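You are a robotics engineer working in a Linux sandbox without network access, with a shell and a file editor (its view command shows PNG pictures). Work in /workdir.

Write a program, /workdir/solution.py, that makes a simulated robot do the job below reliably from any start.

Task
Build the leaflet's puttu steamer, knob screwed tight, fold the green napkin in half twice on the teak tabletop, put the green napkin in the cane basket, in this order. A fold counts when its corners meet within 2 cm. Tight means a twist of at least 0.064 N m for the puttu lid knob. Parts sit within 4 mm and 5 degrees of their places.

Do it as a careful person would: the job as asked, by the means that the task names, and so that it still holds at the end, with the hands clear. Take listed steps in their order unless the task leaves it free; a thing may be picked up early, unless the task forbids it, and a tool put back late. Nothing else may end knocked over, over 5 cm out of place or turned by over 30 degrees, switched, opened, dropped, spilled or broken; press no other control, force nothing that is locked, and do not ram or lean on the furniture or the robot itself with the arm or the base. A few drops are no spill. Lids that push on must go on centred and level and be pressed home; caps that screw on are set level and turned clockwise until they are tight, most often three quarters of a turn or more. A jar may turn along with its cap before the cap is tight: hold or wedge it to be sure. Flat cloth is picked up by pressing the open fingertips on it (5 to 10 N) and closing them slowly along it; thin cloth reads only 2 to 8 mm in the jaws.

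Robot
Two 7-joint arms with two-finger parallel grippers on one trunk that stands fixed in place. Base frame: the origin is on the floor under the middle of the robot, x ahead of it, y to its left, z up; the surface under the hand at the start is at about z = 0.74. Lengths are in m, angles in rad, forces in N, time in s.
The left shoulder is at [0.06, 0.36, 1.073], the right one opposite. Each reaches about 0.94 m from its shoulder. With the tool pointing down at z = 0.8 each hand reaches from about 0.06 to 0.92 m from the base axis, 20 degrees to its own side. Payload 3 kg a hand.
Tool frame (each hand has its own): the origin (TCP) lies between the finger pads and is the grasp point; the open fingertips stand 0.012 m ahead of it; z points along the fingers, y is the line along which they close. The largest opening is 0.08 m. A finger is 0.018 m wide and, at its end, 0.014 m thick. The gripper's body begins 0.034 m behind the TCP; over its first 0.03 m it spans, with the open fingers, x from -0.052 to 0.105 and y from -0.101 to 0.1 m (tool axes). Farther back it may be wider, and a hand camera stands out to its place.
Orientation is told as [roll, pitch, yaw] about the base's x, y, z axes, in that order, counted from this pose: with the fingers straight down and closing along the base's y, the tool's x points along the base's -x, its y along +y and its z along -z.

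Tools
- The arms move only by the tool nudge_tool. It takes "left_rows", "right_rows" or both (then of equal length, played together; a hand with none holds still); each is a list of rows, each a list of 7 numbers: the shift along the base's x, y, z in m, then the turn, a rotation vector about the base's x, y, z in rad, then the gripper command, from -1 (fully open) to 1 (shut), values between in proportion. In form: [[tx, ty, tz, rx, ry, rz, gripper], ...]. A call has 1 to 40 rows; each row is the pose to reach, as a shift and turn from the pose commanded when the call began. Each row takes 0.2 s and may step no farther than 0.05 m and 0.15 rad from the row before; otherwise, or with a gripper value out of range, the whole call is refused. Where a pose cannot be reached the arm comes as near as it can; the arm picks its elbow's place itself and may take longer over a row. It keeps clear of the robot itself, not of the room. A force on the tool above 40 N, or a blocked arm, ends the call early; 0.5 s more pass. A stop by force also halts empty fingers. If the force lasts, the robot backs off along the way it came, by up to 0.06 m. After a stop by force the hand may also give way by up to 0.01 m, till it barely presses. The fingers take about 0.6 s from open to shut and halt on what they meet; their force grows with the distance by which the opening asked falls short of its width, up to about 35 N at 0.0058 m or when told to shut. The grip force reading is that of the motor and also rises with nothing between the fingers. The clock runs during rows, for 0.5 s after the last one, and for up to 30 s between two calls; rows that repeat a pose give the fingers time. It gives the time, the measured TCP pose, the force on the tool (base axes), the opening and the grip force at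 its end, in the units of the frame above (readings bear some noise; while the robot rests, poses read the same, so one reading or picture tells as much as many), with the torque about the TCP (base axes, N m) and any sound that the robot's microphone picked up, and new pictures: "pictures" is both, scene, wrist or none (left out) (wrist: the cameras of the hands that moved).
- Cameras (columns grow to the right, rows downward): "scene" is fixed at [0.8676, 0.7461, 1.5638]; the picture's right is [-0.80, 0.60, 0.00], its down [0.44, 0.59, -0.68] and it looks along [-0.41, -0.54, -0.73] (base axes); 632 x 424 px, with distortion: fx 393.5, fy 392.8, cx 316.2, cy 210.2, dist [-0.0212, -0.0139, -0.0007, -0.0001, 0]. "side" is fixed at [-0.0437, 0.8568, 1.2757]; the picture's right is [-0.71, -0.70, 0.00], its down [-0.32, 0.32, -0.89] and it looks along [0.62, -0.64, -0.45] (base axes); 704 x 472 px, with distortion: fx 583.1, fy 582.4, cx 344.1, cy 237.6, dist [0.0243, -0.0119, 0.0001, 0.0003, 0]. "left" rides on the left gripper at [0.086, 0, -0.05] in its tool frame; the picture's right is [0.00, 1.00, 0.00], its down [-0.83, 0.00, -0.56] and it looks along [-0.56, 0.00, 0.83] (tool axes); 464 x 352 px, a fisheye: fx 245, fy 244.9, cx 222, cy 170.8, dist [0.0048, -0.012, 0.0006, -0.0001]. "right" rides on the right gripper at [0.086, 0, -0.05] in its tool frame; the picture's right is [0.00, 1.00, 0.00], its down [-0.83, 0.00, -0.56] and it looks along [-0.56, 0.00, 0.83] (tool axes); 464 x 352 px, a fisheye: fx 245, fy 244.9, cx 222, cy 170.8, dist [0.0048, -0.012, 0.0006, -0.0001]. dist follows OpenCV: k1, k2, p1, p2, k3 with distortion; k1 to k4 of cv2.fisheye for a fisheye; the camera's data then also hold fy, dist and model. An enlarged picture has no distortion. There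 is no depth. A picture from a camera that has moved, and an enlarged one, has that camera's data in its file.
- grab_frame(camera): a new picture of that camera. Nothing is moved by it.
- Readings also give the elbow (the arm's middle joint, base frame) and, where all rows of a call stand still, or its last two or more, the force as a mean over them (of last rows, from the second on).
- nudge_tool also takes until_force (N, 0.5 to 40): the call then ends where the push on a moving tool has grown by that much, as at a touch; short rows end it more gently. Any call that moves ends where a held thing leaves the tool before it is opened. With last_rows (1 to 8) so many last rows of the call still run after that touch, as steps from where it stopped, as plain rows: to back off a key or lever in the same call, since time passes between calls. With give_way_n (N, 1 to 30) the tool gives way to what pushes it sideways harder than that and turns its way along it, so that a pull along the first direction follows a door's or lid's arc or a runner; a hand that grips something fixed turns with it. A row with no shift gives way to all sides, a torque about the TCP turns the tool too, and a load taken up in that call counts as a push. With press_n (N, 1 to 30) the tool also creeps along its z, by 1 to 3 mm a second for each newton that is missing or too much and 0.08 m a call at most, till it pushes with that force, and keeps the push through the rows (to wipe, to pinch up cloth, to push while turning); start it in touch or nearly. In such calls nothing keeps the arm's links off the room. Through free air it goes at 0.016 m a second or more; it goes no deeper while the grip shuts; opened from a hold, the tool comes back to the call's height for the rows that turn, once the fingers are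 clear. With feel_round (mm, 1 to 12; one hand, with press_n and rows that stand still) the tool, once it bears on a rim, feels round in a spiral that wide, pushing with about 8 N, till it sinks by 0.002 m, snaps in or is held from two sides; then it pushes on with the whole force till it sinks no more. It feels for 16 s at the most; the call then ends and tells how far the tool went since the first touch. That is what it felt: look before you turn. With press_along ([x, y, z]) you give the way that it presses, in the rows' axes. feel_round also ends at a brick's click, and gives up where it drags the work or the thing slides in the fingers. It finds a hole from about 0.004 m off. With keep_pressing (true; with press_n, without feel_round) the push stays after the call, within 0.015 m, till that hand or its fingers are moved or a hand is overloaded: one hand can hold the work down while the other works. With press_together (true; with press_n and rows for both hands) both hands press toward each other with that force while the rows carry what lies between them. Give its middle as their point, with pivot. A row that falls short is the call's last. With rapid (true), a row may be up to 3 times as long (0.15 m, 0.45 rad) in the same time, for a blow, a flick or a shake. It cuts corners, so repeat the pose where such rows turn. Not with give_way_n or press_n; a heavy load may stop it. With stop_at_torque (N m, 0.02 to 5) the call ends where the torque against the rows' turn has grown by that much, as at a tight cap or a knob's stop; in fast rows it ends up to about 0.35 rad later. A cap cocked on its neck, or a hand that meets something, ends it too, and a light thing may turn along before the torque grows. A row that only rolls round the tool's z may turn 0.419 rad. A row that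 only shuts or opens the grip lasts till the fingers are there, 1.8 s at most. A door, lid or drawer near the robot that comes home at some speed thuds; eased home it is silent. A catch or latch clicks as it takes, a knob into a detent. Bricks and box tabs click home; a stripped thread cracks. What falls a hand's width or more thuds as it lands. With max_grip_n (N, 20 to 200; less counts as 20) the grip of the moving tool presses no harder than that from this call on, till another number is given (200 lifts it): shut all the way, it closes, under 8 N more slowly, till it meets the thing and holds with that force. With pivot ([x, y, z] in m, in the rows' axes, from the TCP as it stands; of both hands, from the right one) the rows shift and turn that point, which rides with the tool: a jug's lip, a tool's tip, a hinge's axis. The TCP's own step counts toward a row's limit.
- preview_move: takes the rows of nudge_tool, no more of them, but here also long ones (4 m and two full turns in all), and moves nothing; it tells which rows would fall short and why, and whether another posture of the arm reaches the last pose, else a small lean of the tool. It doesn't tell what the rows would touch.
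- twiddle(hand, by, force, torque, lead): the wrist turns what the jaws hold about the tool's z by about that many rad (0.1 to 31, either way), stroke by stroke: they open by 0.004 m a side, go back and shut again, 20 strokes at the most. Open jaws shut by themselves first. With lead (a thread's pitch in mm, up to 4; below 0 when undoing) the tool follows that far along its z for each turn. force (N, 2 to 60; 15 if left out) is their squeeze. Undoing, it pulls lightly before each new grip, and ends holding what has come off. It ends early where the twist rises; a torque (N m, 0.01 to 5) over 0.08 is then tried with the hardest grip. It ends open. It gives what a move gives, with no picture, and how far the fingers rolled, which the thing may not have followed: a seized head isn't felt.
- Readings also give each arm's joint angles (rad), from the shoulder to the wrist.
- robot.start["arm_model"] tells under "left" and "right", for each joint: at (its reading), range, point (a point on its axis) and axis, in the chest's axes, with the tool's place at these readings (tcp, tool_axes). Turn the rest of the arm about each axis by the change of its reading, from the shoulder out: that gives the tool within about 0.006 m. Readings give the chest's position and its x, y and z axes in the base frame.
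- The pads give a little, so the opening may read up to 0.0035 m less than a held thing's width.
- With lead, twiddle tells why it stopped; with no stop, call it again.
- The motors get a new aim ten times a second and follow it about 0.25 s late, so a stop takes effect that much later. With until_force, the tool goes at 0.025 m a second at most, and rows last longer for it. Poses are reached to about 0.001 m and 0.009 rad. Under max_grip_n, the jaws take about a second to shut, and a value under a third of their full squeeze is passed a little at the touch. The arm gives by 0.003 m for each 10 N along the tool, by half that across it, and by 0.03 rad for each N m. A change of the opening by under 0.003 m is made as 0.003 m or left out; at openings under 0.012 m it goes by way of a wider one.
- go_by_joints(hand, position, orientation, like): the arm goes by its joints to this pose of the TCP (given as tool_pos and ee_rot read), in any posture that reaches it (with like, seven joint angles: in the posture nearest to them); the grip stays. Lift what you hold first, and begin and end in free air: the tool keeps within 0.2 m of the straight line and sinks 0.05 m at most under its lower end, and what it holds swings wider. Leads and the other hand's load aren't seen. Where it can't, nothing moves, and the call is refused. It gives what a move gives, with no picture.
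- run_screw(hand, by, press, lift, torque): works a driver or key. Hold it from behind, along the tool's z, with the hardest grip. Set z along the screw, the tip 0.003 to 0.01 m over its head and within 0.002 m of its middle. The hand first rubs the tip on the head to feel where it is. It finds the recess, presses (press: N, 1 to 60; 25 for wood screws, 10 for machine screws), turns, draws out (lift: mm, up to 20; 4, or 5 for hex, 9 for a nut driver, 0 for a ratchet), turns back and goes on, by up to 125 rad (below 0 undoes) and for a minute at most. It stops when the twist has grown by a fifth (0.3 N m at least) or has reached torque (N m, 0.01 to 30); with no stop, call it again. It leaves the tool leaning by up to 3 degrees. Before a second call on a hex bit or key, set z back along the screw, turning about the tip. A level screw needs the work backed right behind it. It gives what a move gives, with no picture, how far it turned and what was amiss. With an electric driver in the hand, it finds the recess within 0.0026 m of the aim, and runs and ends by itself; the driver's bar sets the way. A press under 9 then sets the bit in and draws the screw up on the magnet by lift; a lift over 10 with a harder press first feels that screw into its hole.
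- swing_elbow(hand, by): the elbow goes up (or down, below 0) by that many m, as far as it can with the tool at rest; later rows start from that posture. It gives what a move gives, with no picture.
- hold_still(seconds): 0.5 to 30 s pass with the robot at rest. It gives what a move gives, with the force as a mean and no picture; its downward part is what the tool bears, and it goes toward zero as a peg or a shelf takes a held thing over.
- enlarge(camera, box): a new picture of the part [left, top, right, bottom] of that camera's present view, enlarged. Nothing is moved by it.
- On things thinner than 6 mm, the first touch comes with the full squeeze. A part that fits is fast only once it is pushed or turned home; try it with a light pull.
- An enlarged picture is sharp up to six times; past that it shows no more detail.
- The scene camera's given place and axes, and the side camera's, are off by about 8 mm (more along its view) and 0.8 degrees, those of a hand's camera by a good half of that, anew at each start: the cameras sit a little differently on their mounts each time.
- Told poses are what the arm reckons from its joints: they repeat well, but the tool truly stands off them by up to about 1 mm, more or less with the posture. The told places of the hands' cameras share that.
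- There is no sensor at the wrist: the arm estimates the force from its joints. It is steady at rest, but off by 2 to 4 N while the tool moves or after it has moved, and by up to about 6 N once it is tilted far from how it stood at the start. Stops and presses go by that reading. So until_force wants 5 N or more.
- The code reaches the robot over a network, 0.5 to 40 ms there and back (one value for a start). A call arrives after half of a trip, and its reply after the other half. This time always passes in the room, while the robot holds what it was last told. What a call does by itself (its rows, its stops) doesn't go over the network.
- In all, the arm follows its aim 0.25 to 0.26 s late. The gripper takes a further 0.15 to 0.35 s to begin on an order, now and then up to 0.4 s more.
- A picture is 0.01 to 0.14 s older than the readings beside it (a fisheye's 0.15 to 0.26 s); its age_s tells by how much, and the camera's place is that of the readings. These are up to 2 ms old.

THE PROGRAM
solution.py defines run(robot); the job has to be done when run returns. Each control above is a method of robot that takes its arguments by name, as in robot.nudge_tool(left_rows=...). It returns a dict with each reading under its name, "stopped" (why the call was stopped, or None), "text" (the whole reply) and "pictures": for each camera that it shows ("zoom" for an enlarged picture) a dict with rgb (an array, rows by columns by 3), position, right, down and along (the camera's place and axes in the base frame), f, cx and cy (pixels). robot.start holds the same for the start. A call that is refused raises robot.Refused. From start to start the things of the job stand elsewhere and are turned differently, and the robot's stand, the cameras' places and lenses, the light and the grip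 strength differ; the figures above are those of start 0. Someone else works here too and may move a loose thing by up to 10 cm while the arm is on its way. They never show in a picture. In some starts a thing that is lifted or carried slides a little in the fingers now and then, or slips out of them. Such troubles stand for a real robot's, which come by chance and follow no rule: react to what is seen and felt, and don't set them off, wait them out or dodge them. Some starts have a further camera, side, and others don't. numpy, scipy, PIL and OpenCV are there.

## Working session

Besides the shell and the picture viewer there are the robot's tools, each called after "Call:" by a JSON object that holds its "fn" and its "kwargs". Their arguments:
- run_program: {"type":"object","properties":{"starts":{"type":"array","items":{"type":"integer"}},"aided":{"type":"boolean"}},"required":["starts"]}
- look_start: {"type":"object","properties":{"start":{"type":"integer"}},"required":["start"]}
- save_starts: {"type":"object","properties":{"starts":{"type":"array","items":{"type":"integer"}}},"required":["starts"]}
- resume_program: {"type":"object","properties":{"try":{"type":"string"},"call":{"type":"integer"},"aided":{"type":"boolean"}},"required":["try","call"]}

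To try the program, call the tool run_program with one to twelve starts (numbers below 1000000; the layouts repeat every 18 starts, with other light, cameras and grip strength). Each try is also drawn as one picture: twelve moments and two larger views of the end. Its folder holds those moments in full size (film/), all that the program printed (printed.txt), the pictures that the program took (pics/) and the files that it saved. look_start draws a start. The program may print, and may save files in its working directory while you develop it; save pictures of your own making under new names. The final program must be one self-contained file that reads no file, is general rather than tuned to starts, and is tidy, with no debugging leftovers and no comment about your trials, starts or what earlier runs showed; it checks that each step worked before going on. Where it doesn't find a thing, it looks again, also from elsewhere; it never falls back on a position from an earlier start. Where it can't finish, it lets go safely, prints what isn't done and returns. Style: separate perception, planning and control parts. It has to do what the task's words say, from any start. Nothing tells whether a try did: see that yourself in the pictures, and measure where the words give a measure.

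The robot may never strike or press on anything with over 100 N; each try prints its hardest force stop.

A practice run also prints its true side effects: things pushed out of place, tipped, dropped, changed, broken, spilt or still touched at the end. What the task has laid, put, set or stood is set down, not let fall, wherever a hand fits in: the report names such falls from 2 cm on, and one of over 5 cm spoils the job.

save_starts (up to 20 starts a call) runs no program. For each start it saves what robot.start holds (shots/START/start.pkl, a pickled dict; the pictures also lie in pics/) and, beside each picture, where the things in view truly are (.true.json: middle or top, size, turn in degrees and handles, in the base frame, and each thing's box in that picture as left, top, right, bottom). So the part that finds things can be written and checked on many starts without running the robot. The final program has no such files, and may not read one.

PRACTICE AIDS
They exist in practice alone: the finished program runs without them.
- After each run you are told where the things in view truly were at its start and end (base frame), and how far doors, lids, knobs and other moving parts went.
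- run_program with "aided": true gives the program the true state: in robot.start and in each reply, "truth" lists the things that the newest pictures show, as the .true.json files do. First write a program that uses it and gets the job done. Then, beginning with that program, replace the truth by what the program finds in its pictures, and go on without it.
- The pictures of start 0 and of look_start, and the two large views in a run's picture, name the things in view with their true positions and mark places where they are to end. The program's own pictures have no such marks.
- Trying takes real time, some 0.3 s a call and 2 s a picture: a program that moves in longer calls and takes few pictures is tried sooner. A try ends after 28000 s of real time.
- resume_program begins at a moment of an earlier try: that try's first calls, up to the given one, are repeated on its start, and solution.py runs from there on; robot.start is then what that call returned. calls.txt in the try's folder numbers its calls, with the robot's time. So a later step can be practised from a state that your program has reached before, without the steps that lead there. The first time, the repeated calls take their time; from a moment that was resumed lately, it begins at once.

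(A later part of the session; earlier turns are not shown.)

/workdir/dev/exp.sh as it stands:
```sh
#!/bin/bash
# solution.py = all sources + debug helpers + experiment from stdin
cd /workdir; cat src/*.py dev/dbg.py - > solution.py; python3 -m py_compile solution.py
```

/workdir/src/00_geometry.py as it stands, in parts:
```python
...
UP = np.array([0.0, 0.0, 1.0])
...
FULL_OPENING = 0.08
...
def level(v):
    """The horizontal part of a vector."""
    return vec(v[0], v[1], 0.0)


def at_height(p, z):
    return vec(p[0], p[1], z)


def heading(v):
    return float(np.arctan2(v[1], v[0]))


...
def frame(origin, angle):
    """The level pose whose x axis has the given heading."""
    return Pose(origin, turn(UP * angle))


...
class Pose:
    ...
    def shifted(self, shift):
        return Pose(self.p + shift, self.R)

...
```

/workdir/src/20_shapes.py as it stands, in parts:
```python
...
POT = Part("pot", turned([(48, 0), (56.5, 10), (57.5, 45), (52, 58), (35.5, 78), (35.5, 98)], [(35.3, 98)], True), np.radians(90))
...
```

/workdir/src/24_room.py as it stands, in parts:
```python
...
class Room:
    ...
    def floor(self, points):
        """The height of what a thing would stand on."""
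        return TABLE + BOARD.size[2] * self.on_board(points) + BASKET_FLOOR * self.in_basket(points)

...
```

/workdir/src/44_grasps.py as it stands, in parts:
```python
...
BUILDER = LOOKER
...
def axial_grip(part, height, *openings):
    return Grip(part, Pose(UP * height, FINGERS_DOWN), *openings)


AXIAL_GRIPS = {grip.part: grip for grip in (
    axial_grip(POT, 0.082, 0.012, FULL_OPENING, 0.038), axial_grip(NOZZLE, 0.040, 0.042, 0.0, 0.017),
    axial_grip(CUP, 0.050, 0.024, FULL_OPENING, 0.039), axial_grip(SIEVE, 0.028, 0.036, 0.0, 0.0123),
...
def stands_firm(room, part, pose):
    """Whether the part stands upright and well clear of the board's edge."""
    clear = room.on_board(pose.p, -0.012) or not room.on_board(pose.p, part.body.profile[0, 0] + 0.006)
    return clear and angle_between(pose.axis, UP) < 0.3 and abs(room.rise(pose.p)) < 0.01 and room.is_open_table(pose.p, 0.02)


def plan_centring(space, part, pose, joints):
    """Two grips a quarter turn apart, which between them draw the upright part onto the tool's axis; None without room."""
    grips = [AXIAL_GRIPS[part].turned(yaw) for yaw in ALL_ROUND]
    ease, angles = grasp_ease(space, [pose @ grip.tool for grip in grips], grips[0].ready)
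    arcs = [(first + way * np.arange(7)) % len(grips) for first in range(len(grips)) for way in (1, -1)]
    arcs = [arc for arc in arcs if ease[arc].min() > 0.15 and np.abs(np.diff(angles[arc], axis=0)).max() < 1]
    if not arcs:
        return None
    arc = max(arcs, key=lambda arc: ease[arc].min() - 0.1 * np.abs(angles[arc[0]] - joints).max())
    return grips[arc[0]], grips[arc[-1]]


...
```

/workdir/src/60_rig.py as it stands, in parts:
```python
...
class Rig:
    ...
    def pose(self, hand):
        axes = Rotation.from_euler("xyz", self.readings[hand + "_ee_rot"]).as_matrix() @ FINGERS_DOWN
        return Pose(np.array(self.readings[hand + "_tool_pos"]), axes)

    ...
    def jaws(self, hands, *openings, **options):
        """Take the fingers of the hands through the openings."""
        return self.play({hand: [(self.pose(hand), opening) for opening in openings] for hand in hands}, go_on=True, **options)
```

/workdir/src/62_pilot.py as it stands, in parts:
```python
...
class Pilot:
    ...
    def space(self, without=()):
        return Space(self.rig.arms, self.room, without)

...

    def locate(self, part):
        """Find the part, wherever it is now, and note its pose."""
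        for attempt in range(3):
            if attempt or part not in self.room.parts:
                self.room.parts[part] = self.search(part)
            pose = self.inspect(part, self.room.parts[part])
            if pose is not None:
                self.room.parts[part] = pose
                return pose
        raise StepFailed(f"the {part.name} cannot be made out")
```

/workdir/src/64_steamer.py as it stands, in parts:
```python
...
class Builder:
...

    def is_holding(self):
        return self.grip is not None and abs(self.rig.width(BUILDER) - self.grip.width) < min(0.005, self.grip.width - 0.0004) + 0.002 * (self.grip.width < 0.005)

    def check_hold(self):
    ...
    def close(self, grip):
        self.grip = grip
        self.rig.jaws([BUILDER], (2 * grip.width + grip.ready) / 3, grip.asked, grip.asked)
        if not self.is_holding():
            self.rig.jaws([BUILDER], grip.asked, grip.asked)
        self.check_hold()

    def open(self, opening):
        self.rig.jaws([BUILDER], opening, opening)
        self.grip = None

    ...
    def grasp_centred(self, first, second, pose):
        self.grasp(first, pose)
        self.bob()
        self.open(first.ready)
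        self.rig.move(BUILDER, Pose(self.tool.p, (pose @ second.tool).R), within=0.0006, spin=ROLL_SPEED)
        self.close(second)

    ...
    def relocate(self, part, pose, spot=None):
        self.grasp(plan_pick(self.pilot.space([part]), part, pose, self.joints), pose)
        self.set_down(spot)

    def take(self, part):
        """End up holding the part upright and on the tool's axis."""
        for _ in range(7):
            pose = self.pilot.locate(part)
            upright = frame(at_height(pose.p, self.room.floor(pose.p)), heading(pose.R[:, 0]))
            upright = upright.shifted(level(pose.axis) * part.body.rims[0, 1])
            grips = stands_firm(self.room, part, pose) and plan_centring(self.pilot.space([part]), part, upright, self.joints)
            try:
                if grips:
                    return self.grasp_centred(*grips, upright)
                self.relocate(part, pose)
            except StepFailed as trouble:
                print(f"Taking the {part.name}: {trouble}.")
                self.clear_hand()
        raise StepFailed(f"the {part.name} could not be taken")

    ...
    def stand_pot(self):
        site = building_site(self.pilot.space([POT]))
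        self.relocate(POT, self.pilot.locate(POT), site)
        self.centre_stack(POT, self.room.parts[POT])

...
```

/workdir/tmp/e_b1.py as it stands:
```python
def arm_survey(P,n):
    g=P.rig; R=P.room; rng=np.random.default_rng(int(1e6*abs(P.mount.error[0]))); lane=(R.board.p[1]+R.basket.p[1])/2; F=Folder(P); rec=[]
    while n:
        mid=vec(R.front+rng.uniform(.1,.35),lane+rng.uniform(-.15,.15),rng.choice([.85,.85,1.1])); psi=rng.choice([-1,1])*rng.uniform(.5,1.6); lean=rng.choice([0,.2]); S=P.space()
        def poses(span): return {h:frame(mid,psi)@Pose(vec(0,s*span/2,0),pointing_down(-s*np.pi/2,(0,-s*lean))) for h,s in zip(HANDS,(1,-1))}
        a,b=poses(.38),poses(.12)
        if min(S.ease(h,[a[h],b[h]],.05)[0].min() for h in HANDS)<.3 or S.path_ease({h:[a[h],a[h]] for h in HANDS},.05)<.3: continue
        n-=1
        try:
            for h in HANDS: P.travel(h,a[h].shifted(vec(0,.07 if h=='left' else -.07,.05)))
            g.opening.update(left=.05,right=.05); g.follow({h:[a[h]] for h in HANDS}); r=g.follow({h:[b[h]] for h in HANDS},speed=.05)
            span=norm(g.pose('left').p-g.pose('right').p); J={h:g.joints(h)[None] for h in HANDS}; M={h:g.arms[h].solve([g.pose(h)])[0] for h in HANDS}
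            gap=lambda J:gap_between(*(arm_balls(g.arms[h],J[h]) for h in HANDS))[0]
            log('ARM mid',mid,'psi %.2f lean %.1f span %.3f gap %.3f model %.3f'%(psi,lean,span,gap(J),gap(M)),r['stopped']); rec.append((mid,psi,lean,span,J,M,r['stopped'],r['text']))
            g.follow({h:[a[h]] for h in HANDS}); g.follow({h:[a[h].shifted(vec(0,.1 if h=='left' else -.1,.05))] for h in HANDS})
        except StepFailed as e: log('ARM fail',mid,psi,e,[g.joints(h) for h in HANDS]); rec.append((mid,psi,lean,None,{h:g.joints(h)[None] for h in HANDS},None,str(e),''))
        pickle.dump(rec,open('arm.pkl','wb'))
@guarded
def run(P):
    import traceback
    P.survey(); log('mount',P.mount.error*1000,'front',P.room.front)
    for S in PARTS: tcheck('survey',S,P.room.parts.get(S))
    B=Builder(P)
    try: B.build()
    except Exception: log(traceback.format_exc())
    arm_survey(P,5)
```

```bash
cd /workdir && python3 - <<'E'
s=open('src/44_grasps.py').read()
s=s.replace("axial_grip(POT, 0.082, 0.012, FULL_OPENING, 0.038)","axial_grip(POT, 0.091, 0.014, FULL_OPENING, 0.038)")
s=s.replace('''def plan_centring(''','''def settled(room, part, pose):
    """The pose as seen, made exactly upright on the floor if the part stands firm."""
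    if not stands_firm(room, part, pose):
        return pose
    rim = pose @ (UP * part.body.rims[0, 1])
    return frame(at_height(rim, room.floor(pose.p)), heading(pose.R[:, 0]))


def plan_centring(''')
open('src/44_grasps.py','w').write(s)
s=open('src/64_steamer.py').read()
s=s.replace('''            pose = self.pilot.locate(part)
            upright = frame(at_height(pose.p, self.room.floor(pose.p)), heading(pose.R[:, 0]))
            upright = upright.shifted(level(pose.axis) * part.body.rims[0, 1])
            grips = stands_firm(self.room, part, pose) and plan_centring(self.pilot.space([part]), part, upright, self.joints)
            try:
                if grips:
                    return self.grasp_centred(*grips, upright)
''','''            pose = self.locate(part)
            grips = stands_firm(self.room, part, pose) and plan_centring(self.pilot.space([part]), part, pose, self.joints)
            try:
                if grips:
                    return self.grasp_centred(*grips, pose)
''')
s=s.replace('''    def is_holding(self):
        return self.grip is not None and abs(self.rig.width(BUILDER) - self.grip.width) < min(0.005, self.grip.width - 0.0004) + 0.002 * (self.grip.width < 0.005)
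''','''    def locate(self, part):
        return settled(self.room, part, self.pilot.locate(part))

    def is_holding(self):
        width = self.rig.width(BUILDER)
        return self.grip is not None and width > 0.0005 and abs(width - self.grip.width) < 0.005
''')
s=s.replace("self.relocate(POT, self.pilot.locate(POT), site)","self.relocate(POT, self.locate(POT), site)")
s=s.replace("""        self.rig.jaws([BUILDER], (2 * grip.width + grip.ready) / 3, grip.asked, grip.asked)
        if not self.is_holding():
            self.rig.jaws([BUILDER], grip.asked, grip.asked)
""","""        self.rig.jaws([BUILDER], grip.asked, grip.asked)
        if not self.is_holding():
            self.rig.jaws([BUILDER], grip.asked, grip.asked)
""")
open('src/64_steamer.py','w').write(s)
s=open('tmp/e_b1.py').read()
i=s.index('def arm_survey'); j=s.index('@guarded')
open('tmp/e_b1.py','w').write(s[:i]+s[j:].replace('    arm_survey(P,5)\n',''))
E
cat tmp/a_common.py tmp/e_b1.py | dev/exp.sh
```

```text
(no output)
```

Call:
{"fn": "run_program", "kwargs": {"starts": [5,8,12,13,17,46], "aided": true}}

```text
start 5: the program ran to its end; ended at 794 s after 510 calls; force stops 2, the hardest at 40 N; side effects: none; picture: runs/043_start5/film.png
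truly, at the start (base frame, m): puttu pot middle [0.574, 0.43, 0.799], turned 26.0 degrees; steam nozzle middle [0.416, 0.428, 0.772], turned 41.0 degrees; sieve disc middle [0.715, 0.513, 0.764], turned -10.0 degrees; puttu cup lid middle [0.68, 0.638, 0.77], turned -54.0 degrees; puttu cup middle [0.506, 0.624, 0.781], turned 25.0 degrees; puttu lid knob middle [0.445, 0.526, 0.759], turned 91.0 degrees; green napkin middle [0.624, 0.117, 0.765], its own corners [[0.627, 0.113, 0.741], [0.631, 0.212, 0.741], [0.575, 0.182, 0.768], [0.641, -0.019, 0.797]], 18% lying open; teak tabletop top [0.785, 0.153, 0.74], turned -90.0 degrees; cane basket top [0.651, -0.132, 0.745], turned -107.0 degrees; cane basket middle [0.651, -0.132, 0.757], turned -107.0 degrees; yellow prep board middle [0.58, 0.518, 0.745], turned -89.0 degrees
truly, at the end (base frame, m): puttu pot middle [0.497, 0.8, 0.789], turned -28.0 degrees; steam nozzle middle [0.495, 0.799, 0.853], turned -84.0 degrees; sieve disc middle [0.493, 0.798, 0.894], turned -136.0 degrees; puttu cup lid middle [0.494, 0.8, 0.933], turned 26.0 degrees; puttu cup middle [0.488, 0.776, 0.888], turned -108.0 degrees; puttu lid knob middle [0.494, 0.8, 0.953], turned -144.0 degrees; green napkin middle [0.624, 0.117, 0.765], its own corners [[0.627, 0.113, 0.741], [0.631, 0.212, 0.741], [0.575, 0.182, 0.768], [0.641, -0.019, 0.797]], 18% lying open; teak tabletop top [0.785, 0.153, 0.74], turned -90.0 degrees; cane basket top [0.651, -0.132, 0.745], turned -107.0 degrees
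Building the steamer: the pot is not in the fingers.
Building the steamer: the pot is not in the fingers.
Building the steamer: the pot is not in the fingers.
Building the steamer: the pot is not in the fingers.
Building the steamer: there is no way to carry the sieve to its place.
Building the steamer: there is no way to carry the sieve to its place.
Building the steamer: there is no way to carry the sieve to its place.

start 8: the program ran to its end; ended at 696 s after 457 calls; force stops 1, the hardest at 40 N; side effects: puttu disc is still touched; picture: runs/043_start8/film.png
truly, at the start (base frame, m): puttu pot middle [0.539, 0.408, 0.799], turned 170.0 degrees; steam nozzle middle [0.406, 0.358, 0.77], turned -66.0 degrees; sieve disc middle [0.698, 0.37, 0.764], turned -85.0 degrees; puttu cup lid middle [0.602, 0.603, 0.77], turned 164.0 degrees; puttu cup middle [0.448, 0.68, 0.764], turned 42.0 degrees; puttu lid knob middle [0.757, 0.571, 0.749], turned 129.0 degrees; green napkin middle [0.622, 0.183, 0.762], its own corners [[0.646, 0.171, 0.741], [0.645, 0.279, 0.741], [0.575, 0.255, 0.759], [0.611, 0.043, 0.741]], 21% lying open; teak tabletop top [0.735, 0.153, 0.74], turned -90.0 degrees; cane basket top [0.519, -0.169, 0.745], turned -86.0 degrees; cane basket middle [0.519, -0.169, 0.757], turned -86.0 degrees
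truly, at the end (base frame, m): puttu pot middle [0.602, 0.759, 0.789], turned 173.0 degrees; steam nozzle middle [0.603, 0.76, 0.853], turned -9.0 degrees; sieve disc middle [0.639, 0.419, 0.764], turned -90.0 degrees; puttu cup lid middle [0.602, 0.603, 0.77], turned 164.0 degrees; puttu cup middle [0.609, 0.736, 0.888], turned -77.0 degrees; puttu lid knob middle [0.757, 0.571, 0.749], turned 129.0 degrees; green napkin middle [0.622, 0.183, 0.762], its own corners [[0.646, 0.171, 0.741], [0.645, 0.279, 0.741], [0.575, 0.255, 0.759], [0.611, 0.043, 0.741]], 21% lying open; teak tabletop top [0.735, 0.153, 0.74], turned -90.0 degrees; cane basket top [0.519, -0.169, 0.745], turned -86.0 degrees; yellow prep board middle [0.535, 0.496, 0.745], turned -91.0 degrees; puttu steamer leaflet middle [0.936, 0.57, 0.873], turned -92.0 degrees; tomato slice middle [0.615, 0.293, 0.435], turned 90.0 degrees; cane basket middle [0.519, -0.169, 0.757], turned -86.0 degrees; red nonstick pan middle [0.74, 0.153, 0.457], turned -90.0 degrees
Building the steamer: the pot is not in the fingers.
Building the steamer: the pot is not in the fingers.
Building the steamer: the pot is not in the fingers.
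Building the steamer: there is no way to carry the sieve to its place.
Building the steamer: there is no way to carry the sieve to its place.
Building the steamer: there is no way to carry the sieve to its place.
Building the steamer: there is no way to carry the sieve to its place.
Building the steamer: there is no way to carry the sieve to its place.

start 12: the program ran to its end; ended at 237 s after 150 calls; force stops 0; side effects: puttu pot is still touched; picture: runs/043_start12/film.png
truly, at the start (base frame, m): puttu pot middle [0.471, 0.278, 0.799], turned 174.0 degrees; steam nozzle middle [0.28, 0.29, 0.772], turned -165.0 degrees; sieve disc middle [0.613, 0.263, 0.761], turned -156.0 degrees; puttu cup lid middle [0.592, 0.365, 0.77], turned -89.0 degrees; puttu cup middle [0.4, 0.495, 0.781], turned -113.0 degrees; puttu lid knob middle [0.264, 0.491, 0.754], turned 38.0 degrees; green napkin middle [0.526, 0.031, 0.764], its own corners [[0.553, 0.036, 0.741], [0.48, 0.116, 0.745], [0.478, 0.102, 0.751], [0.563, -0.119, 0.741]], 23% lying open; teak tabletop top [0.635, 0.053, 0.74], turned -90.0 degrees; cane basket top [0.431, -0.327, 0.745], turned -90.0 degrees; yellow prep board middle [0.445, 0.402, 0.745], turned -90.0 degrees; puttu steamer leaflet middle [0.805, 0.445, 0.873], turned -81.0 degrees; cane basket middle [0.431, -0.327, 0.757], turned -90.0 degrees
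truly, at the end (base frame, m): puttu pot middle [0.511, 0.733, 0.789], turned 173.0 degrees; steam nozzle middle [0.28, 0.29, 0.772], turned -165.0 degrees; sieve disc middle [0.613, 0.263, 0.761], turned -157.0 degrees; puttu cup lid middle [0.592, 0.365, 0.77], turned -89.0 degrees; puttu cup middle [0.4, 0.495, 0.781], turned -113.0 degrees; puttu lid knob middle [0.264, 0.49, 0.754], turned 38.0 degrees; green napkin middle [0.526, 0.031, 0.764], its own corners [[0.553, 0.036, 0.741], [0.48, 0.116, 0.745], [0.478, 0.102, 0.751], [0.563, -0.119, 0.741]], 23% lying open; teak tabletop top [0.635, 0.053, 0.74], turned -90.0 degrees; cane basket top [0.431, -0.327, 0.745], turned -90.0 degrees; yellow prep board middle [0.445, 0.402, 0.745], turned -90.0 degrees; cane basket middle [0.431, -0.327, 0.757], turned -90.0 degrees; puttu steamer leaflet middle [0.805, 0.445, 0.873], turned -81.0 degrees
Building the steamer: the pot is not in the fingers.
Building the steamer: the pot is not in the fingers.
Building the steamer: the pot is not in the fingers.
Building the steamer: the pot is not in the fingers.
Building the steamer: the pot is not in the fingers.
Building the steamer: the pot is not in the fingers.
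Building the steamer: the pot is not in the fingers.
Building the steamer: the pot is not in the fingers.

start 13: the program ran to its end; ended at 774 s after 507 calls; force stops 0; side effects: puttu disc is still touched; picture: runs/043_start13/film.png
truly, at the start (base frame, m): puttu pot middle [0.502, 0.342, 0.799], turned 16.0 degrees; steam nozzle middle [0.346, 0.318, 0.772], turned -48.0 degrees; sieve disc middle [0.624, 0.39, 0.764], turned -156.0 degrees; puttu cup lid middle [0.618, 0.549, 0.77], turned -38.0 degrees; puttu cup middle [0.325, 0.561, 0.781], turned 98.0 degrees; puttu lid knob middle [0.396, 0.593, 0.752], turned 5.0 degrees; green napkin middle [0.551, 0.118, 0.766], its own corners [[0.583, 0.115, 0.741], [0.552, 0.223, 0.741], [0.504, 0.175, 0.768], [0.573, -0.035, 0.746]], 19% lying open; teak tabletop top [0.685, 0.103, 0.74], turned -90.0 degrees; cane basket top [0.469, -0.217, 0.745], turned -103.0 degrees; yellow prep board middle [0.496, 0.441, 0.745], turned -88.0 degrees; cane basket middle [0.469, -0.217, 0.757], turned -103.0 degrees
truly, at the end (base frame, m): puttu pot middle [0.51, 0.763, 0.789], turned 16.0 degrees; steam nozzle middle [0.51, 0.762, 0.853], turned -64.0 degrees; sieve disc middle [0.549, 0.369, 0.764], turned -157.0 degrees; puttu cup lid middle [0.618, 0.549, 0.77], turned -38.0 degrees; puttu cup middle [0.504, 0.786, 0.888], turned 102.0 degrees; puttu lid knob middle [0.396, 0.593, 0.752], turned 5.0 degrees; green napkin middle [0.551, 0.118, 0.766], its own corners [[0.583, 0.115, 0.741], [0.552, 0.223, 0.741], [0.504, 0.175, 0.768], [0.573, -0.035, 0.746]], 19% lying open; teak tabletop top [0.685, 0.103, 0.74], turned -90.0 degrees; cane basket top [0.469, -0.217, 0.745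], turned -103.0 degrees; yellow prep board middle [0.496, 0.441, 0.745], turned -88.0 degrees; puttu steamer leaflet middle [0.851, 0.479, 0.873], turned -106.0 degrees; cane basket middle [0.469, -0.217, 0.757], turned -103.0 degrees
Building the steamer: there is no way to carry the sieve to its place.
Building the steamer: there is no way to carry the sieve to its place.
Building the steamer: there is no way to carry the sieve to its place.
Building the steamer: there is no way to carry the sieve to its place.
Building the steamer: there is no way to carry the sieve to its place.
Building the steamer: there is no way to carry the sieve to its place.
Building the steamer: there is no way to carry the sieve to its place.
Building the steamer: there is no way to carry the sieve to its place.

start 17: the program ran to its end; ended at 881 s after 544 calls; force stops 0; side effects: puttu lid is still touched; puttu knob is still touched; picture: runs/043_start17/film.png
truly, at the start (base frame, m): puttu pot middle [0.486, 0.387, 0.799], turned 114.0 degrees; steam nozzle middle [0.317, 0.36, 0.769], turned 177.0 degrees; sieve disc middle [0.602, 0.468, 0.764], turned 158.0 degrees; puttu cup lid middle [0.555, 0.597, 0.77], turned 130.0 degrees; puttu cup middle [0.392, 0.681, 0.764], turned 27.0 degrees; puttu lid knob middle [0.281, 0.462, 0.759], turned -101.0 degrees; green napkin middle [0.512, 0.13, 0.758], its own corners [[0.518, 0.119, 0.744], [0.529, 0.221, 0.741], [0.464, 0.174, 0.745], [0.554, -0.022, 0.741]], 26% lying open; teak tabletop top [0.635, 0.153, 0.74], turned -90.0 degrees; cane basket top [0.415, -0.217, 0.745], turned -89.0 degrees; yellow prep board middle [0.445, 0.502, 0.745], turned -90.0 degrees; cane basket middle [0.415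, -0.217, 0.757], turned -89.0 degrees; puttu steamer leaflet middle [0.757, 0.585, 0.873], turned -87.0 degrees
truly, at the end (base frame, m): puttu pot middle [0.351, 0.832, 0.794], turned 105.0 degrees; steam nozzle middle [0.357, 0.839, 0.857], turned -134.0 degrees; sieve disc middle [0.362, 0.846, 0.898], turned 101.0 degrees; puttu cup lid middle [0.364, 0.848, 0.936], turned 133.0 degrees; puttu cup middle [0.37, 0.865, 0.889], turned 66.0 degrees; puttu lid knob middle [0.366, 0.85, 0.956], turned -16.0 degrees; green napkin middle [0.512, 0.13, 0.758], its own corners [[0.518, 0.119, 0.744], [0.529, 0.221, 0.741], [0.464, 0.174, 0.745], [0.554, -0.022, 0.741]], 26% lying open; teak tabletop top [0.635, 0.153, 0.74], turned -90.0 degrees; cane basket top [0.415, -0.217, 0.745], turned -89.0 degrees; cane basket middle [0.415, -0.217, 0.757], turned -89.0 degrees; yellow prep board middle [0.445, 0.502, 0.745], turned -90.0 degrees
Building the steamer: the pot is not in the fingers.
Building the steamer: the pot is not in the fingers.
Building the steamer: the pot is not in the fingers.
Building the steamer: the pot is not in the fingers.
Building the steamer: there is no way to carry the sieve to its place.
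Building the steamer: there is no way to carry the sieve to its place.
Building the steamer: there is no way to carry the sieve to its place.
Building the steamer: the knob is not in the fingers.

start 46: the program ran to its end; ended at 708 s after 437 calls; force stops 2, the hardest at 40 N; side effects: none; picture: runs/043_start46/film.png
truly, at the start (base frame, m): puttu pot middle [0.513, 0.425, 0.797], turned 69.0 degrees; steam nozzle middle [0.353, 0.476, 0.772], turned 92.0 degrees; sieve disc middle [0.64, 0.482, 0.764], turned 108.0 degrees; puttu cup lid middle [0.557, 0.639, 0.77], turned 67.0 degrees; puttu cup middle [0.414, 0.642, 0.781], turned -179.0 degrees; puttu lid knob middle [0.359, 0.577, 0.759], turned 91.0 degrees; green napkin middle [0.558, 0.179, 0.764], its own corners [[0.585, 0.186, 0.74], [0.536, 0.279, 0.741], [0.504, 0.24, 0.763], [0.581, 0.06, 0.749]], 18% lying open; teak tabletop top [0.685, 0.203, 0.74], turned -90.0 degrees; cane basket top [0.444, -0.135, 0.745], turned -98.0 degrees; cane basket middle [0.444, -0.135, 0.757], turned -98.0 degrees; yellow prep board middle [0.495, 0.568, 0.745], turned -89.0 degrees
truly, at the end (base frame, m): puttu pot middle [0.386, 0.869, 0.789], turned 110.0 degrees; steam nozzle middle [0.386, 0.871, 0.853], turned 61.0 degrees; sieve disc middle [0.388, 0.871, 0.894], turned 68.0 degrees; puttu cup lid middle [0.387, 0.87, 0.933], turned 18.0 degrees; puttu cup middle [0.371, 0.89, 0.888], turned 127.0 degrees; puttu lid knob middle [0.387, 0.87, 0.953], turned 84.0 degrees; green napkin middle [0.558, 0.179, 0.764], its own corners [[0.585, 0.186, 0.74], [0.536, 0.279, 0.741], [0.504, 0.24, 0.763], [0.581, 0.06, 0.749]], 18% lying open; teak tabletop top [0.685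, 0.203, 0.74], turned -90.0 degrees; cane basket top [0.444, -0.135, 0.745], turned -98.0 degrees; cane basket middle [0.444, -0.135, 0.757], turned -98.0 degrees
Building the steamer: the pot is not in the fingers.
Building the steamer: the pot is not in the fingers.
Building the steamer: the pot is not in the fingers.
Building the steamer: the pot is not in the fingers.
Building the steamer: there is no way to carry the sieve to its place.
Building the steamer: there is no way to carry the sieve to its place.
Building the steamer: there is no way to carry the sieve to its place.
```

```bash
cd /workdir; grep -v "^   survey" runs/043_start5/log.txt | cut -c1-230 | head -120
```

```text
mount [-3.5003 -0.0301  3.5807  0.8619  4.7875 -4.1064] front 0.392
   inspect v4-5 #21 t29.4 pot err [ 3.   0.4 -1.3] tilt 2/0 true [0.574, 0.43, 0.799] 26.0
   close pot pitch 0.0 0.0382 0.038
  #34 t=55.0 nudge_tool stopped in row 7 (left hand): the force on the tool changed by as much as was asked; the commanded pose now lies on the row's line, as far along as the tool got
   lower pot h 2.2 dxy [0.1 0.4] w 0.0388 F [-1.3 -1.   6.6]
   held pot err [0.1 0.7 2.2] tilt 0/0 true [0.492, 0.801, 0.789] 25.0
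   close pot pitch 0.0 0.0296 0.038
PRINT Building the steamer: the pot is not in the fingers.
   inspect v6-7 #53 t81.9 pot err [ 0.8  1.1 -3.1] tilt 1/0 true [0.493, 0.801, 0.789] 21.0
   close pot pitch 0.0 0.0304 0.038
PRINT Building the steamer: the pot is not in the fingers.
   inspect v8-9 #68 t104.3 pot err [ 1.3  1.  -3.2] tilt 1/0 true [0.493, 0.801, 0.789] 20.0
   close pot pitch 0.0 0.0308 0.038
PRINT Building the steamer: the pot is not in the fingers.
   inspect v10-11 #83 t126.3 pot err [ 1.1  0.6 -3.3] tilt 1/0 true [0.495, 0.803, 0.789] 20.0
  #88 t=134.6 nudge_tool stopped in row 1 (left hand): the force on the tool passed its limit at 40 N (the readings are from after the stop); the commanded pose is now the measured one
   close pot pitch 0.0 0.038 0.038
  #95 t=142.7 nudge_tool stopped in row 6 (left hand): the force on the tool changed by as much as was asked; the commanded pose now lies on the row's line, as far along as the tool got
  #96 t=143.7 nudge_tool stopped in row 3 (left hand): the force on the tool changed by as much as was asked; the commanded pose now lies on the row's line, as far along as the tool got
   lower pot h 7.3 dxy [0.1 0.6] w 0.0382 F [-1.2 -0.6  5.1]
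   held pot err [2.1 2.7 7.3] tilt 0/0 true [0.49, 0.799, 0.789] 20.0
   close pot pitch 0.0 0.0304 0.038
PRINT Building the steamer: the pot is not in the fingers.
   inspect v12-13 #116 t173.8 pot err [ 0.7  1.5 -2.9] tilt 1/0 true [0.493, 0.801, 0.789] 14.0
   close pot pitch 0.0 0.0388 0.038
  #129 t=194.3 nudge_tool stopped in row 8 (left hand): the force on the tool changed by as much as was asked; the commanded pose now lies on the row's line, as far along as the tool got
   lower pot h 2.4 dxy [ 0.6 -0. ] w 0.039 F [ 1.4 -2.   6.8]
   held pot err [-0.5  1.4  2.4] tilt 0/0 true [0.493, 0.8, 0.789] 14.0
   close pot pitch 0.0 0.0394 0.038
  #142 t=219.0 nudge_tool stopped in row 1 (left hand): the force on the tool passed its limit at 40 N (the readings are from after the stop); the commanded pose is now the measured one
   close pot pitch 0.0 0.0388 0.038
   inspect v14-15 #152 t231.7 nozzle err [ 2.7  2.  -1. ] tilt 0/0 true [0.416, 0.428, 0.772] 41.0
   close nozzle pitch 0.0 0.017 0.017
  #164 t=247.4 nudge_tool stopped in row 7 (left hand): the force on the tool changed by as much as was asked; the commanded pose now lies on the row's line, as far along as the tool got
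   lower nozzle h -0.6 dxy [ 0.9 -0. ] w 0.017 F [-0.5 -0.5  5.3]
   held nozzle err [-0.1  1.1 -0.6] tilt 0/0 true [0.573, 0.44, 0.772] 41.0
   inspect v16-17 #174 t258.2 nozzle err [ 1.7  2.4 -0.9] tilt 0/0 true [0.573, 0.44, 0.772] 41.0
   close nozzle pitch 0.0 0.017 0.017
   close nozzle pitch 0.0 0.017 0.017
  #191 t=284.2 nudge_tool stopped in row 7 (left hand): the force on the tool changed by as much as was asked; the commanded pose now lies on the row's line, as far along as the tool got
   lower nozzle h -0.4 dxy [0.3 0.3] w 0.017 F [-1.1 -0.6  5.8]
   held nozzle err [-1.3  0.8 -0.4] tilt 0/0 true [0.495, 0.802, 0.853] 42.0
ADDED nozzle #196 t 289.1 real 365 foot [0.4934 0.8025 0.74  ]
  on pot foot [0.493 0.802 0.74 ] yaw 20.0 tilt 0
  on nozzle foot [0.494 0.802 0.831] yaw 42.0 tilt 0
   inspect v18-19 #202 t295.4 cup err [ 1.8 -0.4 -2.1] tilt 2/0 true [0.506, 0.624, 0.781] 25.0
   close cup pitch 0.0 0.0384 0.039
   close cup pitch 0.0 0.0392 0.039
  #218 t=328.2 nudge_tool stopped in row 8 (left hand): the force on the tool changed by as much as was asked; the commanded pose now lies on the row's line, as far along as the tool got
   lower cup h 1.6 dxy [0.3 0.6] w 0.0398 F [0.3 0.8 6.1]
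   held cup err [ 0.5 -0.5  1.7] tilt 0/0 true [0.517, 0.81, 0.889] 18.0
  #220 t=331.3 nudge_tool heard: snap
ADDED cup #224 t 335.0 real 431 foot [0.4934 0.8025 0.74  ]
  on pot foot [0.493 0.802 0.74 ] yaw 20.0 tilt 0
  on nozzle foot [0.494 0.802 0.831] yaw 42.0 tilt 0
  on cup foot [0.4937 0.8024 0.857 ] yaw 18.0 tilt 0
   inspect v20-21 #232 t344.6 sieve err [ 2.4  2.2 -0. ] tilt 2/0 true [0.715, 0.513, 0.764] -10.0
   close sieve pitch 0.0 0.012 0.0123
   close sieve pitch 0.0 0.012 0.0123
PRINT Building the steamer: there is no way to carry the sieve to its place.
  #251 t=370.2 nudge_tool stopped in row 7 (left hand): the force on the tool changed by as much as was asked; the commanded pose now lies on the row's line, as far along as the tool got
   lower sieve h -0.6 dxy [ 0.3 -0.3] w 0.012 F [-2.7 -0.1  6.3]
   held sieve err [ 0.3  0.9 -0.6] tilt 0/0 true [0.652, 0.45, 0.764] -10.0
   inspect v22-23 #262 t383.7 cup err [ 1.5  1.8 -0.3] tilt 3/0 true [0.517, 0.81, 0.888] 18.0
   close cup pitch 0.0 0.0392 0.039
   close cup pitch 0.0 0.0384 0.039
   inspect v24-25 #282 t422.7 sieve err [ 1.7  2.6 -0. ] tilt 1/0 true [0.652, 0.45, 0.764] -10.0
   close sieve pitch 0.0 0.012 0.0123
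   close sieve pitch 0.0 0.012 0.0123
PRINT Building the steamer: there is no way to carry the sieve to its place.
  #300 t=445.8 nudge_tool stopped in row 7 (left hand): the force on the tool changed by as much as was asked; the commanded pose now lies on the row's line, as far along as the tool got
   lower sieve h -0.9 dxy [0.1 0.2] w 0.012 F [-2.4 -0.2  6.7]
   held sieve err [ 1.1  0.3 -0.9] tilt 0/0 true [0.651, 0.451, 0.764] -9.0
   inspect v26-27 #311 t457.9 cup err [ 1.4  1.5 -0.2] tilt 3/0 true [0.519, 0.811, 0.888] 18.0
   close cup pitch 0.0 0.0378 0.039
   close cup pitch 0.0 0.0388 0.039
   inspect v28-29 #333 t496.6 sieve err [ 2.7  2.2 -0.8] tilt 1/0 true [0.651, 0.451, 0.764] -9.0
   close sieve pitch 0.0 0.012 0.0123
   close sieve pitch 0.0 0.012 0.0123
PRINT Building the steamer: there is no way to carry the sieve to its place.
  #349 t=518.2 nudge_tool stopped in row 6 (left hand): the force on the tool changed by as much as was asked; the commanded pose now lies on the row's line, as far along as the tool got
   lower sieve h 0.4 dxy [ 0.3 -0.1] w 0.012 F [-2.9  0.   7.1]
   held sieve err [0.3 1.  0.4] tilt 0/0 true [0.652, 0.45, 0.764] -10.0
   inspect v30-31 #360 t533.0 cup err [ 1.5  2.4 -0.9] tilt 2/0 true [0.52, 0.81, 0.888] 18.0
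   close cup pitch 0.0 0.0388 0.039
   close cup pitch 0.0 0.0388 0.039
   inspect v32-33 #380 t569.5 sieve err [2.2 2.8 0.1] tilt 1/0 true [0.652, 0.45, 0.764] -10.0
   close sieve pitch 0.0 0.012 0.0123
   close sieve pitch 0.0 0.012 0.0123
  #397 t=597.3 nudge_tool stopped in row 7 (left hand): the force on the tool changed by as much as was asked; the commanded pose now lies on the row's line, as far along as the tool got
   lower sieve h -0.4 dxy [0.8 0.1] w 0.012 F [-1.6 -1.7  6.3]
   held sieve err [ 0.   0.5 -0.4] tilt 0/0 true [0.498, 0.804, 0.894] -10.0
ADDED sieve #402 t 602.9 real 774 foot [0.4972 0.8044 0.74  ]
  on pot foot [0.495 0.802 0.74 ] yaw 20.0 tilt 0
  on nozzle foot [0.496 0.804 0.831] yaw 43.0 tilt 0
  on cup foot [0.4968 0.804  0.857 ] yaw 19.0 tilt 0
  on sieve foot [0.498 0.804 0.88 ] yaw -10.0 tilt 0
   inspect v34-35 #409 t610.1 lid err [ 2.3  2.1 -0.8] tilt 1/0 true [0.68, 0.638, 0.77] -54.0
   close lid pitch 0.0 0.0146 0.0145
   close lid pitch 0.0 0.0146 0.0145
  #426 t=634.7 nudge_tool stopped in row 7 (left hand): the force on the tool changed by as much as was asked; the commanded pose now lies on the row's line, as far along as the tool got
   lower lid h -0.6 dxy [-0.1 -0.1] w 0.0146 F [-1.5 -2.1  6.9]
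   held lid err [-0.9  0.3 -0.6] tilt 0/0 true [0.498, 0.804, 0.933] -53.0
ADDED lid #431 t 640.3 real 821 foot [0.4972 0.8044 0.74  ]
  on pot foot [0.495 0.802 0.74 ] yaw 20.0 tilt 0
  on nozzle foot [0.496 0.803 0.831] yaw 43.0 tilt 0
  on cup foot [0.4968 0.804  0.857 ] yaw 19.0 tilt 0
  on sieve foot [0.499 0.804 0.88 ] yaw -9.0 tilt 0
  on lid foot [0.497 0.803 0.913] yaw -53.0 tilt 0
   inspect v36-37 #438 t647.5 knob err [ 2.2  2.7 -2.2] tilt 3/0 true [0.445, 0.526, 0.759] 91.0
   close knob pitch 0.0 0.0224 0.0224
   close knob pitch 0.0 0.0224 0.0224
  #455 t=674.0 nudge_tool stopped in row 7 (left hand): the force on the tool changed by as much as was asked; the commanded pose now lies on the row's line, as far along as the tool got
   lower knob h 0.0 dxy [-0.2 -0.2] w 0.0224 F [-0.4 -1.   6.4]
   held knob err [-1.   0.2 -0.5] tilt 0/0 true [0.498, 0.804, 0.956] 135.0
   close knob pitch 0.0 0.023 0.0224
   close knob pitch 0.0 0.0228 0.0224
   close knob pitch 0.0 0.0216 0.0224
   close knob pitch 0.0 0.0216 0.0224
   screw 19.8 sunk 17.8 yaws [135.0, -54.0, 19.0] [81.0, -108.0, 4.0] T [-0.53, -0.72, 0.11]
```

```bash
cd /workdir && grep -v "^   survey" runs/043_start5/log.txt | cut -c1-200 | tail -n +121; sed -n '36,41p;86,90p;138,145p' runs/043_start5/trace.txt | cut -c1-250;  sed -n '455,480p' runs/043_start5/trace.txt | cut -c1-270
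```

```text
   close knob pitch 0.0 0.0214 0.0224
   close knob pitch 0.0 0.022 0.0224
   screw 4.0 sunk 1.2 yaws [82.0, -108.0, 5.0] [-144.0, 26.0, -108.0] T [0.1, 0.01, 0.06]
ADDED knob #510 t 793.8 real 1081 foot [0.4972 0.8044 0.74  ]
  on pot foot [0.497 0.8   0.74 ] yaw -28.0 tilt 0
  on nozzle foot [0.495 0.799 0.831] yaw -84.0 tilt 0
  on cup foot [0.4956 0.7993 0.857 ] yaw -108.0 tilt 0
  on sieve foot [0.493 0.798 0.88 ] yaw -136.0 tilt 0
  on lid foot [0.494 0.8   0.913] yaw 26.0 tilt 0
  on knob foot [0.494  0.8    0.9435] yaw -144.0 tilt 0
end t 793.8 real 1081
#36 t=57.9 nudge_tool play jaws<open<withdraw<set_down<relocate {'left_rows': 2} l p [0.4917, 0.8019, 0.83] r [-0.002, 0.005, -1.31] w 0.0138 gf 0.0 F [-0.1, 0.1, 0.1] 
#37 t=59.0 nudge_tool play follow<withdraw<set_down<relocate<stand_pot {'left_rows': 3} l p [0.4916, 0.8007, 0.8901] r [-0.002, 0.005, -1.309] w 0.0138 gf 0.0 F [0.3, 0.9, 0.0] 
#38 t=60.2 nudge_tool play follow<withdraw<set_down<relocate<stand_pot {'left_rows': 3} l p [0.4914, 0.8013, 0.9106] r [0.0, -0.002, -1.309] w 0.0796 gf 0.0 F [0.4, -0.1, -0.8] 
#39 t=61.0 nudge_tool play follow<glide<move<travel<grasp {'left_rows': 1} l p [0.4922, 0.801, 0.891] r [0.0, -0.002, -1.309] w 0.0796 gf 0.0 F [-0.7, 0.4, -0.5] 
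#40 t=62.3 nudge_tool play jaws<open<grasp<grasp_centred<centre_stack {'left_rows': 2} l p [0.4922, 0.801, 0.8902] r [0.0, -0.002, -1.309] w 0.0138 gf 0.0 F [0.2, -0.6, -0.8] 
#41 t=63.0 nudge_tool play follow<glide<move<grasp<grasp_centred {'left_rows': 1} l p [0.4923, 0.8009, 0.8714] r [-0.002, 0.007, -1.311] w 0.0138 gf 0.2 F [1.7, 0.8, 0.5] 
#86 t=131.1 nudge_tool play follow<glide<move<grasp<relocate {'left_rows': 1} l p [0.4966, 0.8042, 0.8709] r [0.005, 0.0, -2.614] w 0.0136 gf 0.1 F [1.8, -0.3, -0.5] 
#87 t=133.4 nudge_tool play follow<creep<grasp<relocate<stand_pot {'left_rows': 9, 'until_force': 6} l p [0.4969, 0.8048, 0.8309] r [0.001, 0.002, -2.621] w 0.0136 gf 0.1 F [-0.1, 0.7, 0.2] 
#88 t=134.6 nudge_tool play jaws<close<close<grasp<relocate {'left_rows': 2} l p [0.4965, 0.8047, 0.8334] r [0.0, 0.007, -2.621] w 0.038 gf 0.1 F [-1.1, 0.0, 0.0] stopped in row 1 (left hand): the force on the tool passed its limit at 40 N (the readi
#89 t=136.2 nudge_tool play follow<glide<move<carry<set_down {'left_rows': 2} l p [0.4968, 0.8054, 0.8564] r [0.0, 0.005, -2.622] w 0.0378 gf 0.0 F [0.2, 0.2, -4.9] 
#90 t=137.3 nudge_tool play follow<glide<move<carry<set_down {'left_rows': 3} l p [0.4918, 0.8007, 0.8635] r [-0.002, 0.002, -2.616] w 0.038 gf 0.1 F [2.4, -0.2, -4.2] 
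#138 t=211.8 nudge_tool play jaws<close<close<grasp<grasp_centred {'left_rows': 2} l p [0.4928, 0.8018, 0.8331] r [0.004, 0.002, -1.572] w 0.0394 gf 0.0 F [0.8, 1.0, 3.8] 
#139 t=213.1 nudge_tool play follow<bob<grasp_centred<centre_stack<stand_pot {'left_rows': 4} l p [0.4925, 0.8015, 0.8333] r [0.0, 0.0, -1.572] w 0.0394 gf 0.0 F [-1.9, -1.3, 3.1] 
#140 t=215.0 nudge_tool play jaws<open<grasp_centred<centre_stack<stand_pot {'left_rows': 2} l p [0.4922, 0.8014, 0.8311] r [0.002, 0.002, -1.572] w 0.0144 gf 0.1 F [0.6, -0.1, -0.1] 
#141 t=217.9 nudge_tool play follow<glide<move<grasp_centred<centre_stack {'left_rows': 12} l p [0.4923, 0.8018, 0.8315] r [-0.003, -0.004, 0.007] w 0.0144 gf 0.0 F [1.0, 0.7, -0.6] 
#142 t=219.0 nudge_tool play jaws<close<close<grasp_centred<centre_stack {'left_rows': 2} l p [0.4929, 0.8026, 0.8334] r [-0.002, -0.002, 0.002] w 0.0388 gf 0.0 F [0.3, -0.9, -0.3] stopped in row 1 (left hand): the force on the tool passed its limit 
#143 t=220.8 nudge_tool play follow<bob<centre_stack<stand_pot<build {'left_rows': 4} l p [0.4934, 0.8025, 0.8335] r [0.002, -0.003, 0.003] w 0.0392 gf 0.2 F [0.9, -0.2, -1.4] 
#144 t=222.3 nudge_tool play jaws<open<withdraw<centre_stack<stand_pot {'left_rows': 2} l p [0.4934, 0.8025, 0.8335] r [0.002, -0.003, 0.003] w 0.014 gf 0.1 F [1.0, 0.1, -1.1] 
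#145 t=223.4 nudge_tool play follow<withdraw<centre_stack<stand_pot<build {'left_rows': 3} l p [0.4928, 0.8024, 0.8932] r [0.002, -0.002, 0.003] w 0.014 gf 0.0 F [-0.1, -0.8, -0.6] 
#455 t=674.0 nudge_tool play follow<lower<lower<add<add {'left_rows': 10, 'until_force': 6} l p [0.497, 0.8041, 0.964] r [0.005, 0.0, 1.569] w 0.0224 gf 42.6 F [0.3, -0.3, 0.4] stopped in row 7 (left hand): the force on the tool changed by as much as was asked; the comm
#456 t=675.1 nudge_tool play press<lower<lower<add<add {'left_rows': 3, 'press_n': 6} l p [0.497, 0.8042, 0.964] r [0.003, 0.0, 1.569] w 0.0224 gf 42.5 F [-0.4, -1.0, 6.4] 
#457 t=678.5 nudge_tool play follow<roll<screw<screw<tighten_knob {'left_rows': 14, 'press_n': 8} l p [0.4972, 0.8047, 0.964] r [0.001, 0.002, -0.396] w 0.0224 gf 43.4 F [-2.0, -0.4, 7.6] 
#458 t=681.9 nudge_tool play follow<roll<screw<screw<tighten_knob {'left_rows': 14, 'press_n': 8} l p [0.4975, 0.8047, 0.9636] r [-0.002, -0.002, -2.363] w 0.0224 gf 42.7 F [-1.2, -0.2, 7.5] 
#459 t=683.6 nudge_tool play jaws<open<screw<screw<tighten_knob {'left_rows': 2} l p [0.4975, 0.8047, 0.9636] r [-0.002, -0.002, -2.363] w 0.0342 gf 0.1 F [1.4, -0.7, -0.2] 
#460 t=687.7 nudge_tool play follow<roll<screw<screw<tighten_knob {'left_rows': 18} l p [0.4966, 0.8031, 0.9585] r [-0.005, -0.002, 0.111] w 0.0342 gf 0.0 F [0.9, 0.9, 0.3] 
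#461 t=691.9 nudge_tool play follow<roll<screw<screw<tighten_knob {'left_rows': 18} l p [0.4975, 0.8044, 0.9585] r [-0.002, 0.004, 2.578] w 0.0342 gf 0.0 F [0.4, 0.7, -0.8] 
#462 t=693.2 nudge_tool play jaws<close<close<screw<screw {'left_rows': 2} l p [0.4974, 0.8045, 0.9584] r [0.005, -0.002, 2.578] w 0.023 gf 42.7 F [-1.0, -0.3, -0.9] 
#463 t=697.3 nudge_tool play follow<roll<screw<screw<tighten_knob {'left_rows': 18, 'press_n': 8} l p [0.4971, 0.8046, 0.9575] r [0.003, 0.002, 0.134] w 0.023 gf 43.0 F [0.2, -0.2, 7.3] 
#464 t=701.4 nudge_tool play follow<roll<screw<screw<tighten_knob {'left_rows': 18, 'press_n': 8} l p [0.4975, 0.8046, 0.9571] r [-0.003, 0.005, -2.308] w 0.023 gf 42.8 F [0.0, 1.6, 9.0] 
#465 t=703.2 nudge_tool play jaws<open<screw<screw<tighten_knob {'left_rows': 2} l p [0.4974, 0.8046, 0.957] r [-0.002, 0.005, -2.308] w 0.034 gf 0.0 F [-0.6, 0.6, 1.0] 
#466 t=707.3 nudge_tool play follow<roll<screw<screw<tighten_knob {'left_rows': 18} l p [0.4963, 0.8031, 0.9522] r [-0.005, -0.004, 0.131] w 0.034 gf 0.0 F [1.9, 0.6, -1.6] 
#467 t=711.4 nudge_tool play follow<roll<screw<screw<tighten_knob {'left_rows': 18} l p [0.4967, 0.8041, 0.9518] r [-0.002, 0.0, 2.574] w 0.034 gf 0.0 F [0.3, -0.2, -0.9] 
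#468 t=712.6 nudge_tool play jaws<close<close<screw<screw {'left_rows': 2} l p [0.4966, 0.8042, 0.9528] r [0.0, 0.0, 2.564] w 0.0228 gf 43.0 F [0.5, -0.7, -1.2] 
#469 t=716.7 nudge_tool play follow<roll<screw<screw<tighten_knob {'left_rows': 18, 'press_n': 8} l p [0.4976, 0.8044, 0.9523] r [0.002, -0.005, 0.126] w 0.0228 gf 43.0 F [-1.5, -1.7, 7.0] 
#470 t=720.8 nudge_tool play follow<roll<screw<screw<tighten_knob {'left_rows': 18, 'press_n': 8} l p [0.4973, 0.8042, 0.9518] r [0.003, 0.009, -2.328] w 0.0228 gf 43.3 F [-1.3, -1.5, 8.5] 
#471 t=722.4 nudge_tool play jaws<open<screw<screw<tighten_knob {'left_rows': 2} l p [0.4972, 0.8041, 0.9518] r [0.003, 0.007, -2.327] w 0.0348 gf 0.0 F [1.2, 0.3, -0.4] 
#472 t=726.5 nudge_tool play follow<roll<screw<screw<tighten_knob {'left_rows': 18} l p [0.4969, 0.8047, 0.9471] r [-0.004, 0.002, 0.114] w 0.0348 gf 0.0 F [0.3, 0.0, -0.5] 
#473 t=730.6 nudge_tool play follow<roll<screw<screw<tighten_knob {'left_rows': 18} l p [0.4972, 0.8036, 0.9474] r [0.0, 0.002, 2.552] w 0.0348 gf 0.1 F [0.3, -0.4, -1.1] 
#474 t=732.0 nudge_tool play jaws<close<close<screw<screw {'left_rows': 2} l p [0.497, 0.8038, 0.9473] r [0.0, 0.002, 2.55] w 0.0216 gf 43.5 F [0.0, -0.9, -0.7] 
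#475 t=736.1 nudge_tool play follow<roll<screw<screw<tighten_knob {'left_rows': 18, 'press_n': 15} l p [0.4973, 0.804, 0.9471] r [0.002, -0.009, 0.113] w 0.0216 gf 43.1 F [-0.6, -1.2, 13.1] 
#476 t=740.2 nudge_tool play follow<roll<screw<screw<tighten_knob {'left_rows': 18, 'press_n': 15} l p [0.4973, 0.8045, 0.9465] r [0.004, 0.007, -2.333] w 0.0216 gf 43.3 F [-0.6, -3.0, 13.9] 
#477 t=741.9 nudge_tool play jaws<open<screw<screw<tighten_knob {'left_rows': 2} l p [0.4974, 0.8045, 0.9461] r [0.004, 0.007, -2.333] w 0.0344 gf 0.5 F [0.3, -0.4, 0.8] 
#478 t=744.2 nudge_tool play follow<roll<screw<screw<tighten_knob {'left_rows': 9} l p [0.4984, 0.8035, 0.9456] r [0.014, -0.002, -1.082] w 0.0348 gf 0.8 F [4.7, -3.8, 10.3] 
#479 t=745.3 nudge_tool play jaws<close<close<screw<screw {'left_rows': 2} l p [0.4981, 0.8038, 0.9464] r [0.014, 0.003, -1.086] w 0.0216 gf 42.8 F [1.1, -3.5, 14.9] 
#480 t=747.6 nudge_tool play follow<roll<screw<screw<tighten_knob {'left_rows': 9, 'press_n': 15} l p [0.4973, 0.8061, 0.9462] r [-0.004, 0.007, -2.33] w 0.0216 gf 43.2 F [1.3, 0.0, 17.0] 
```

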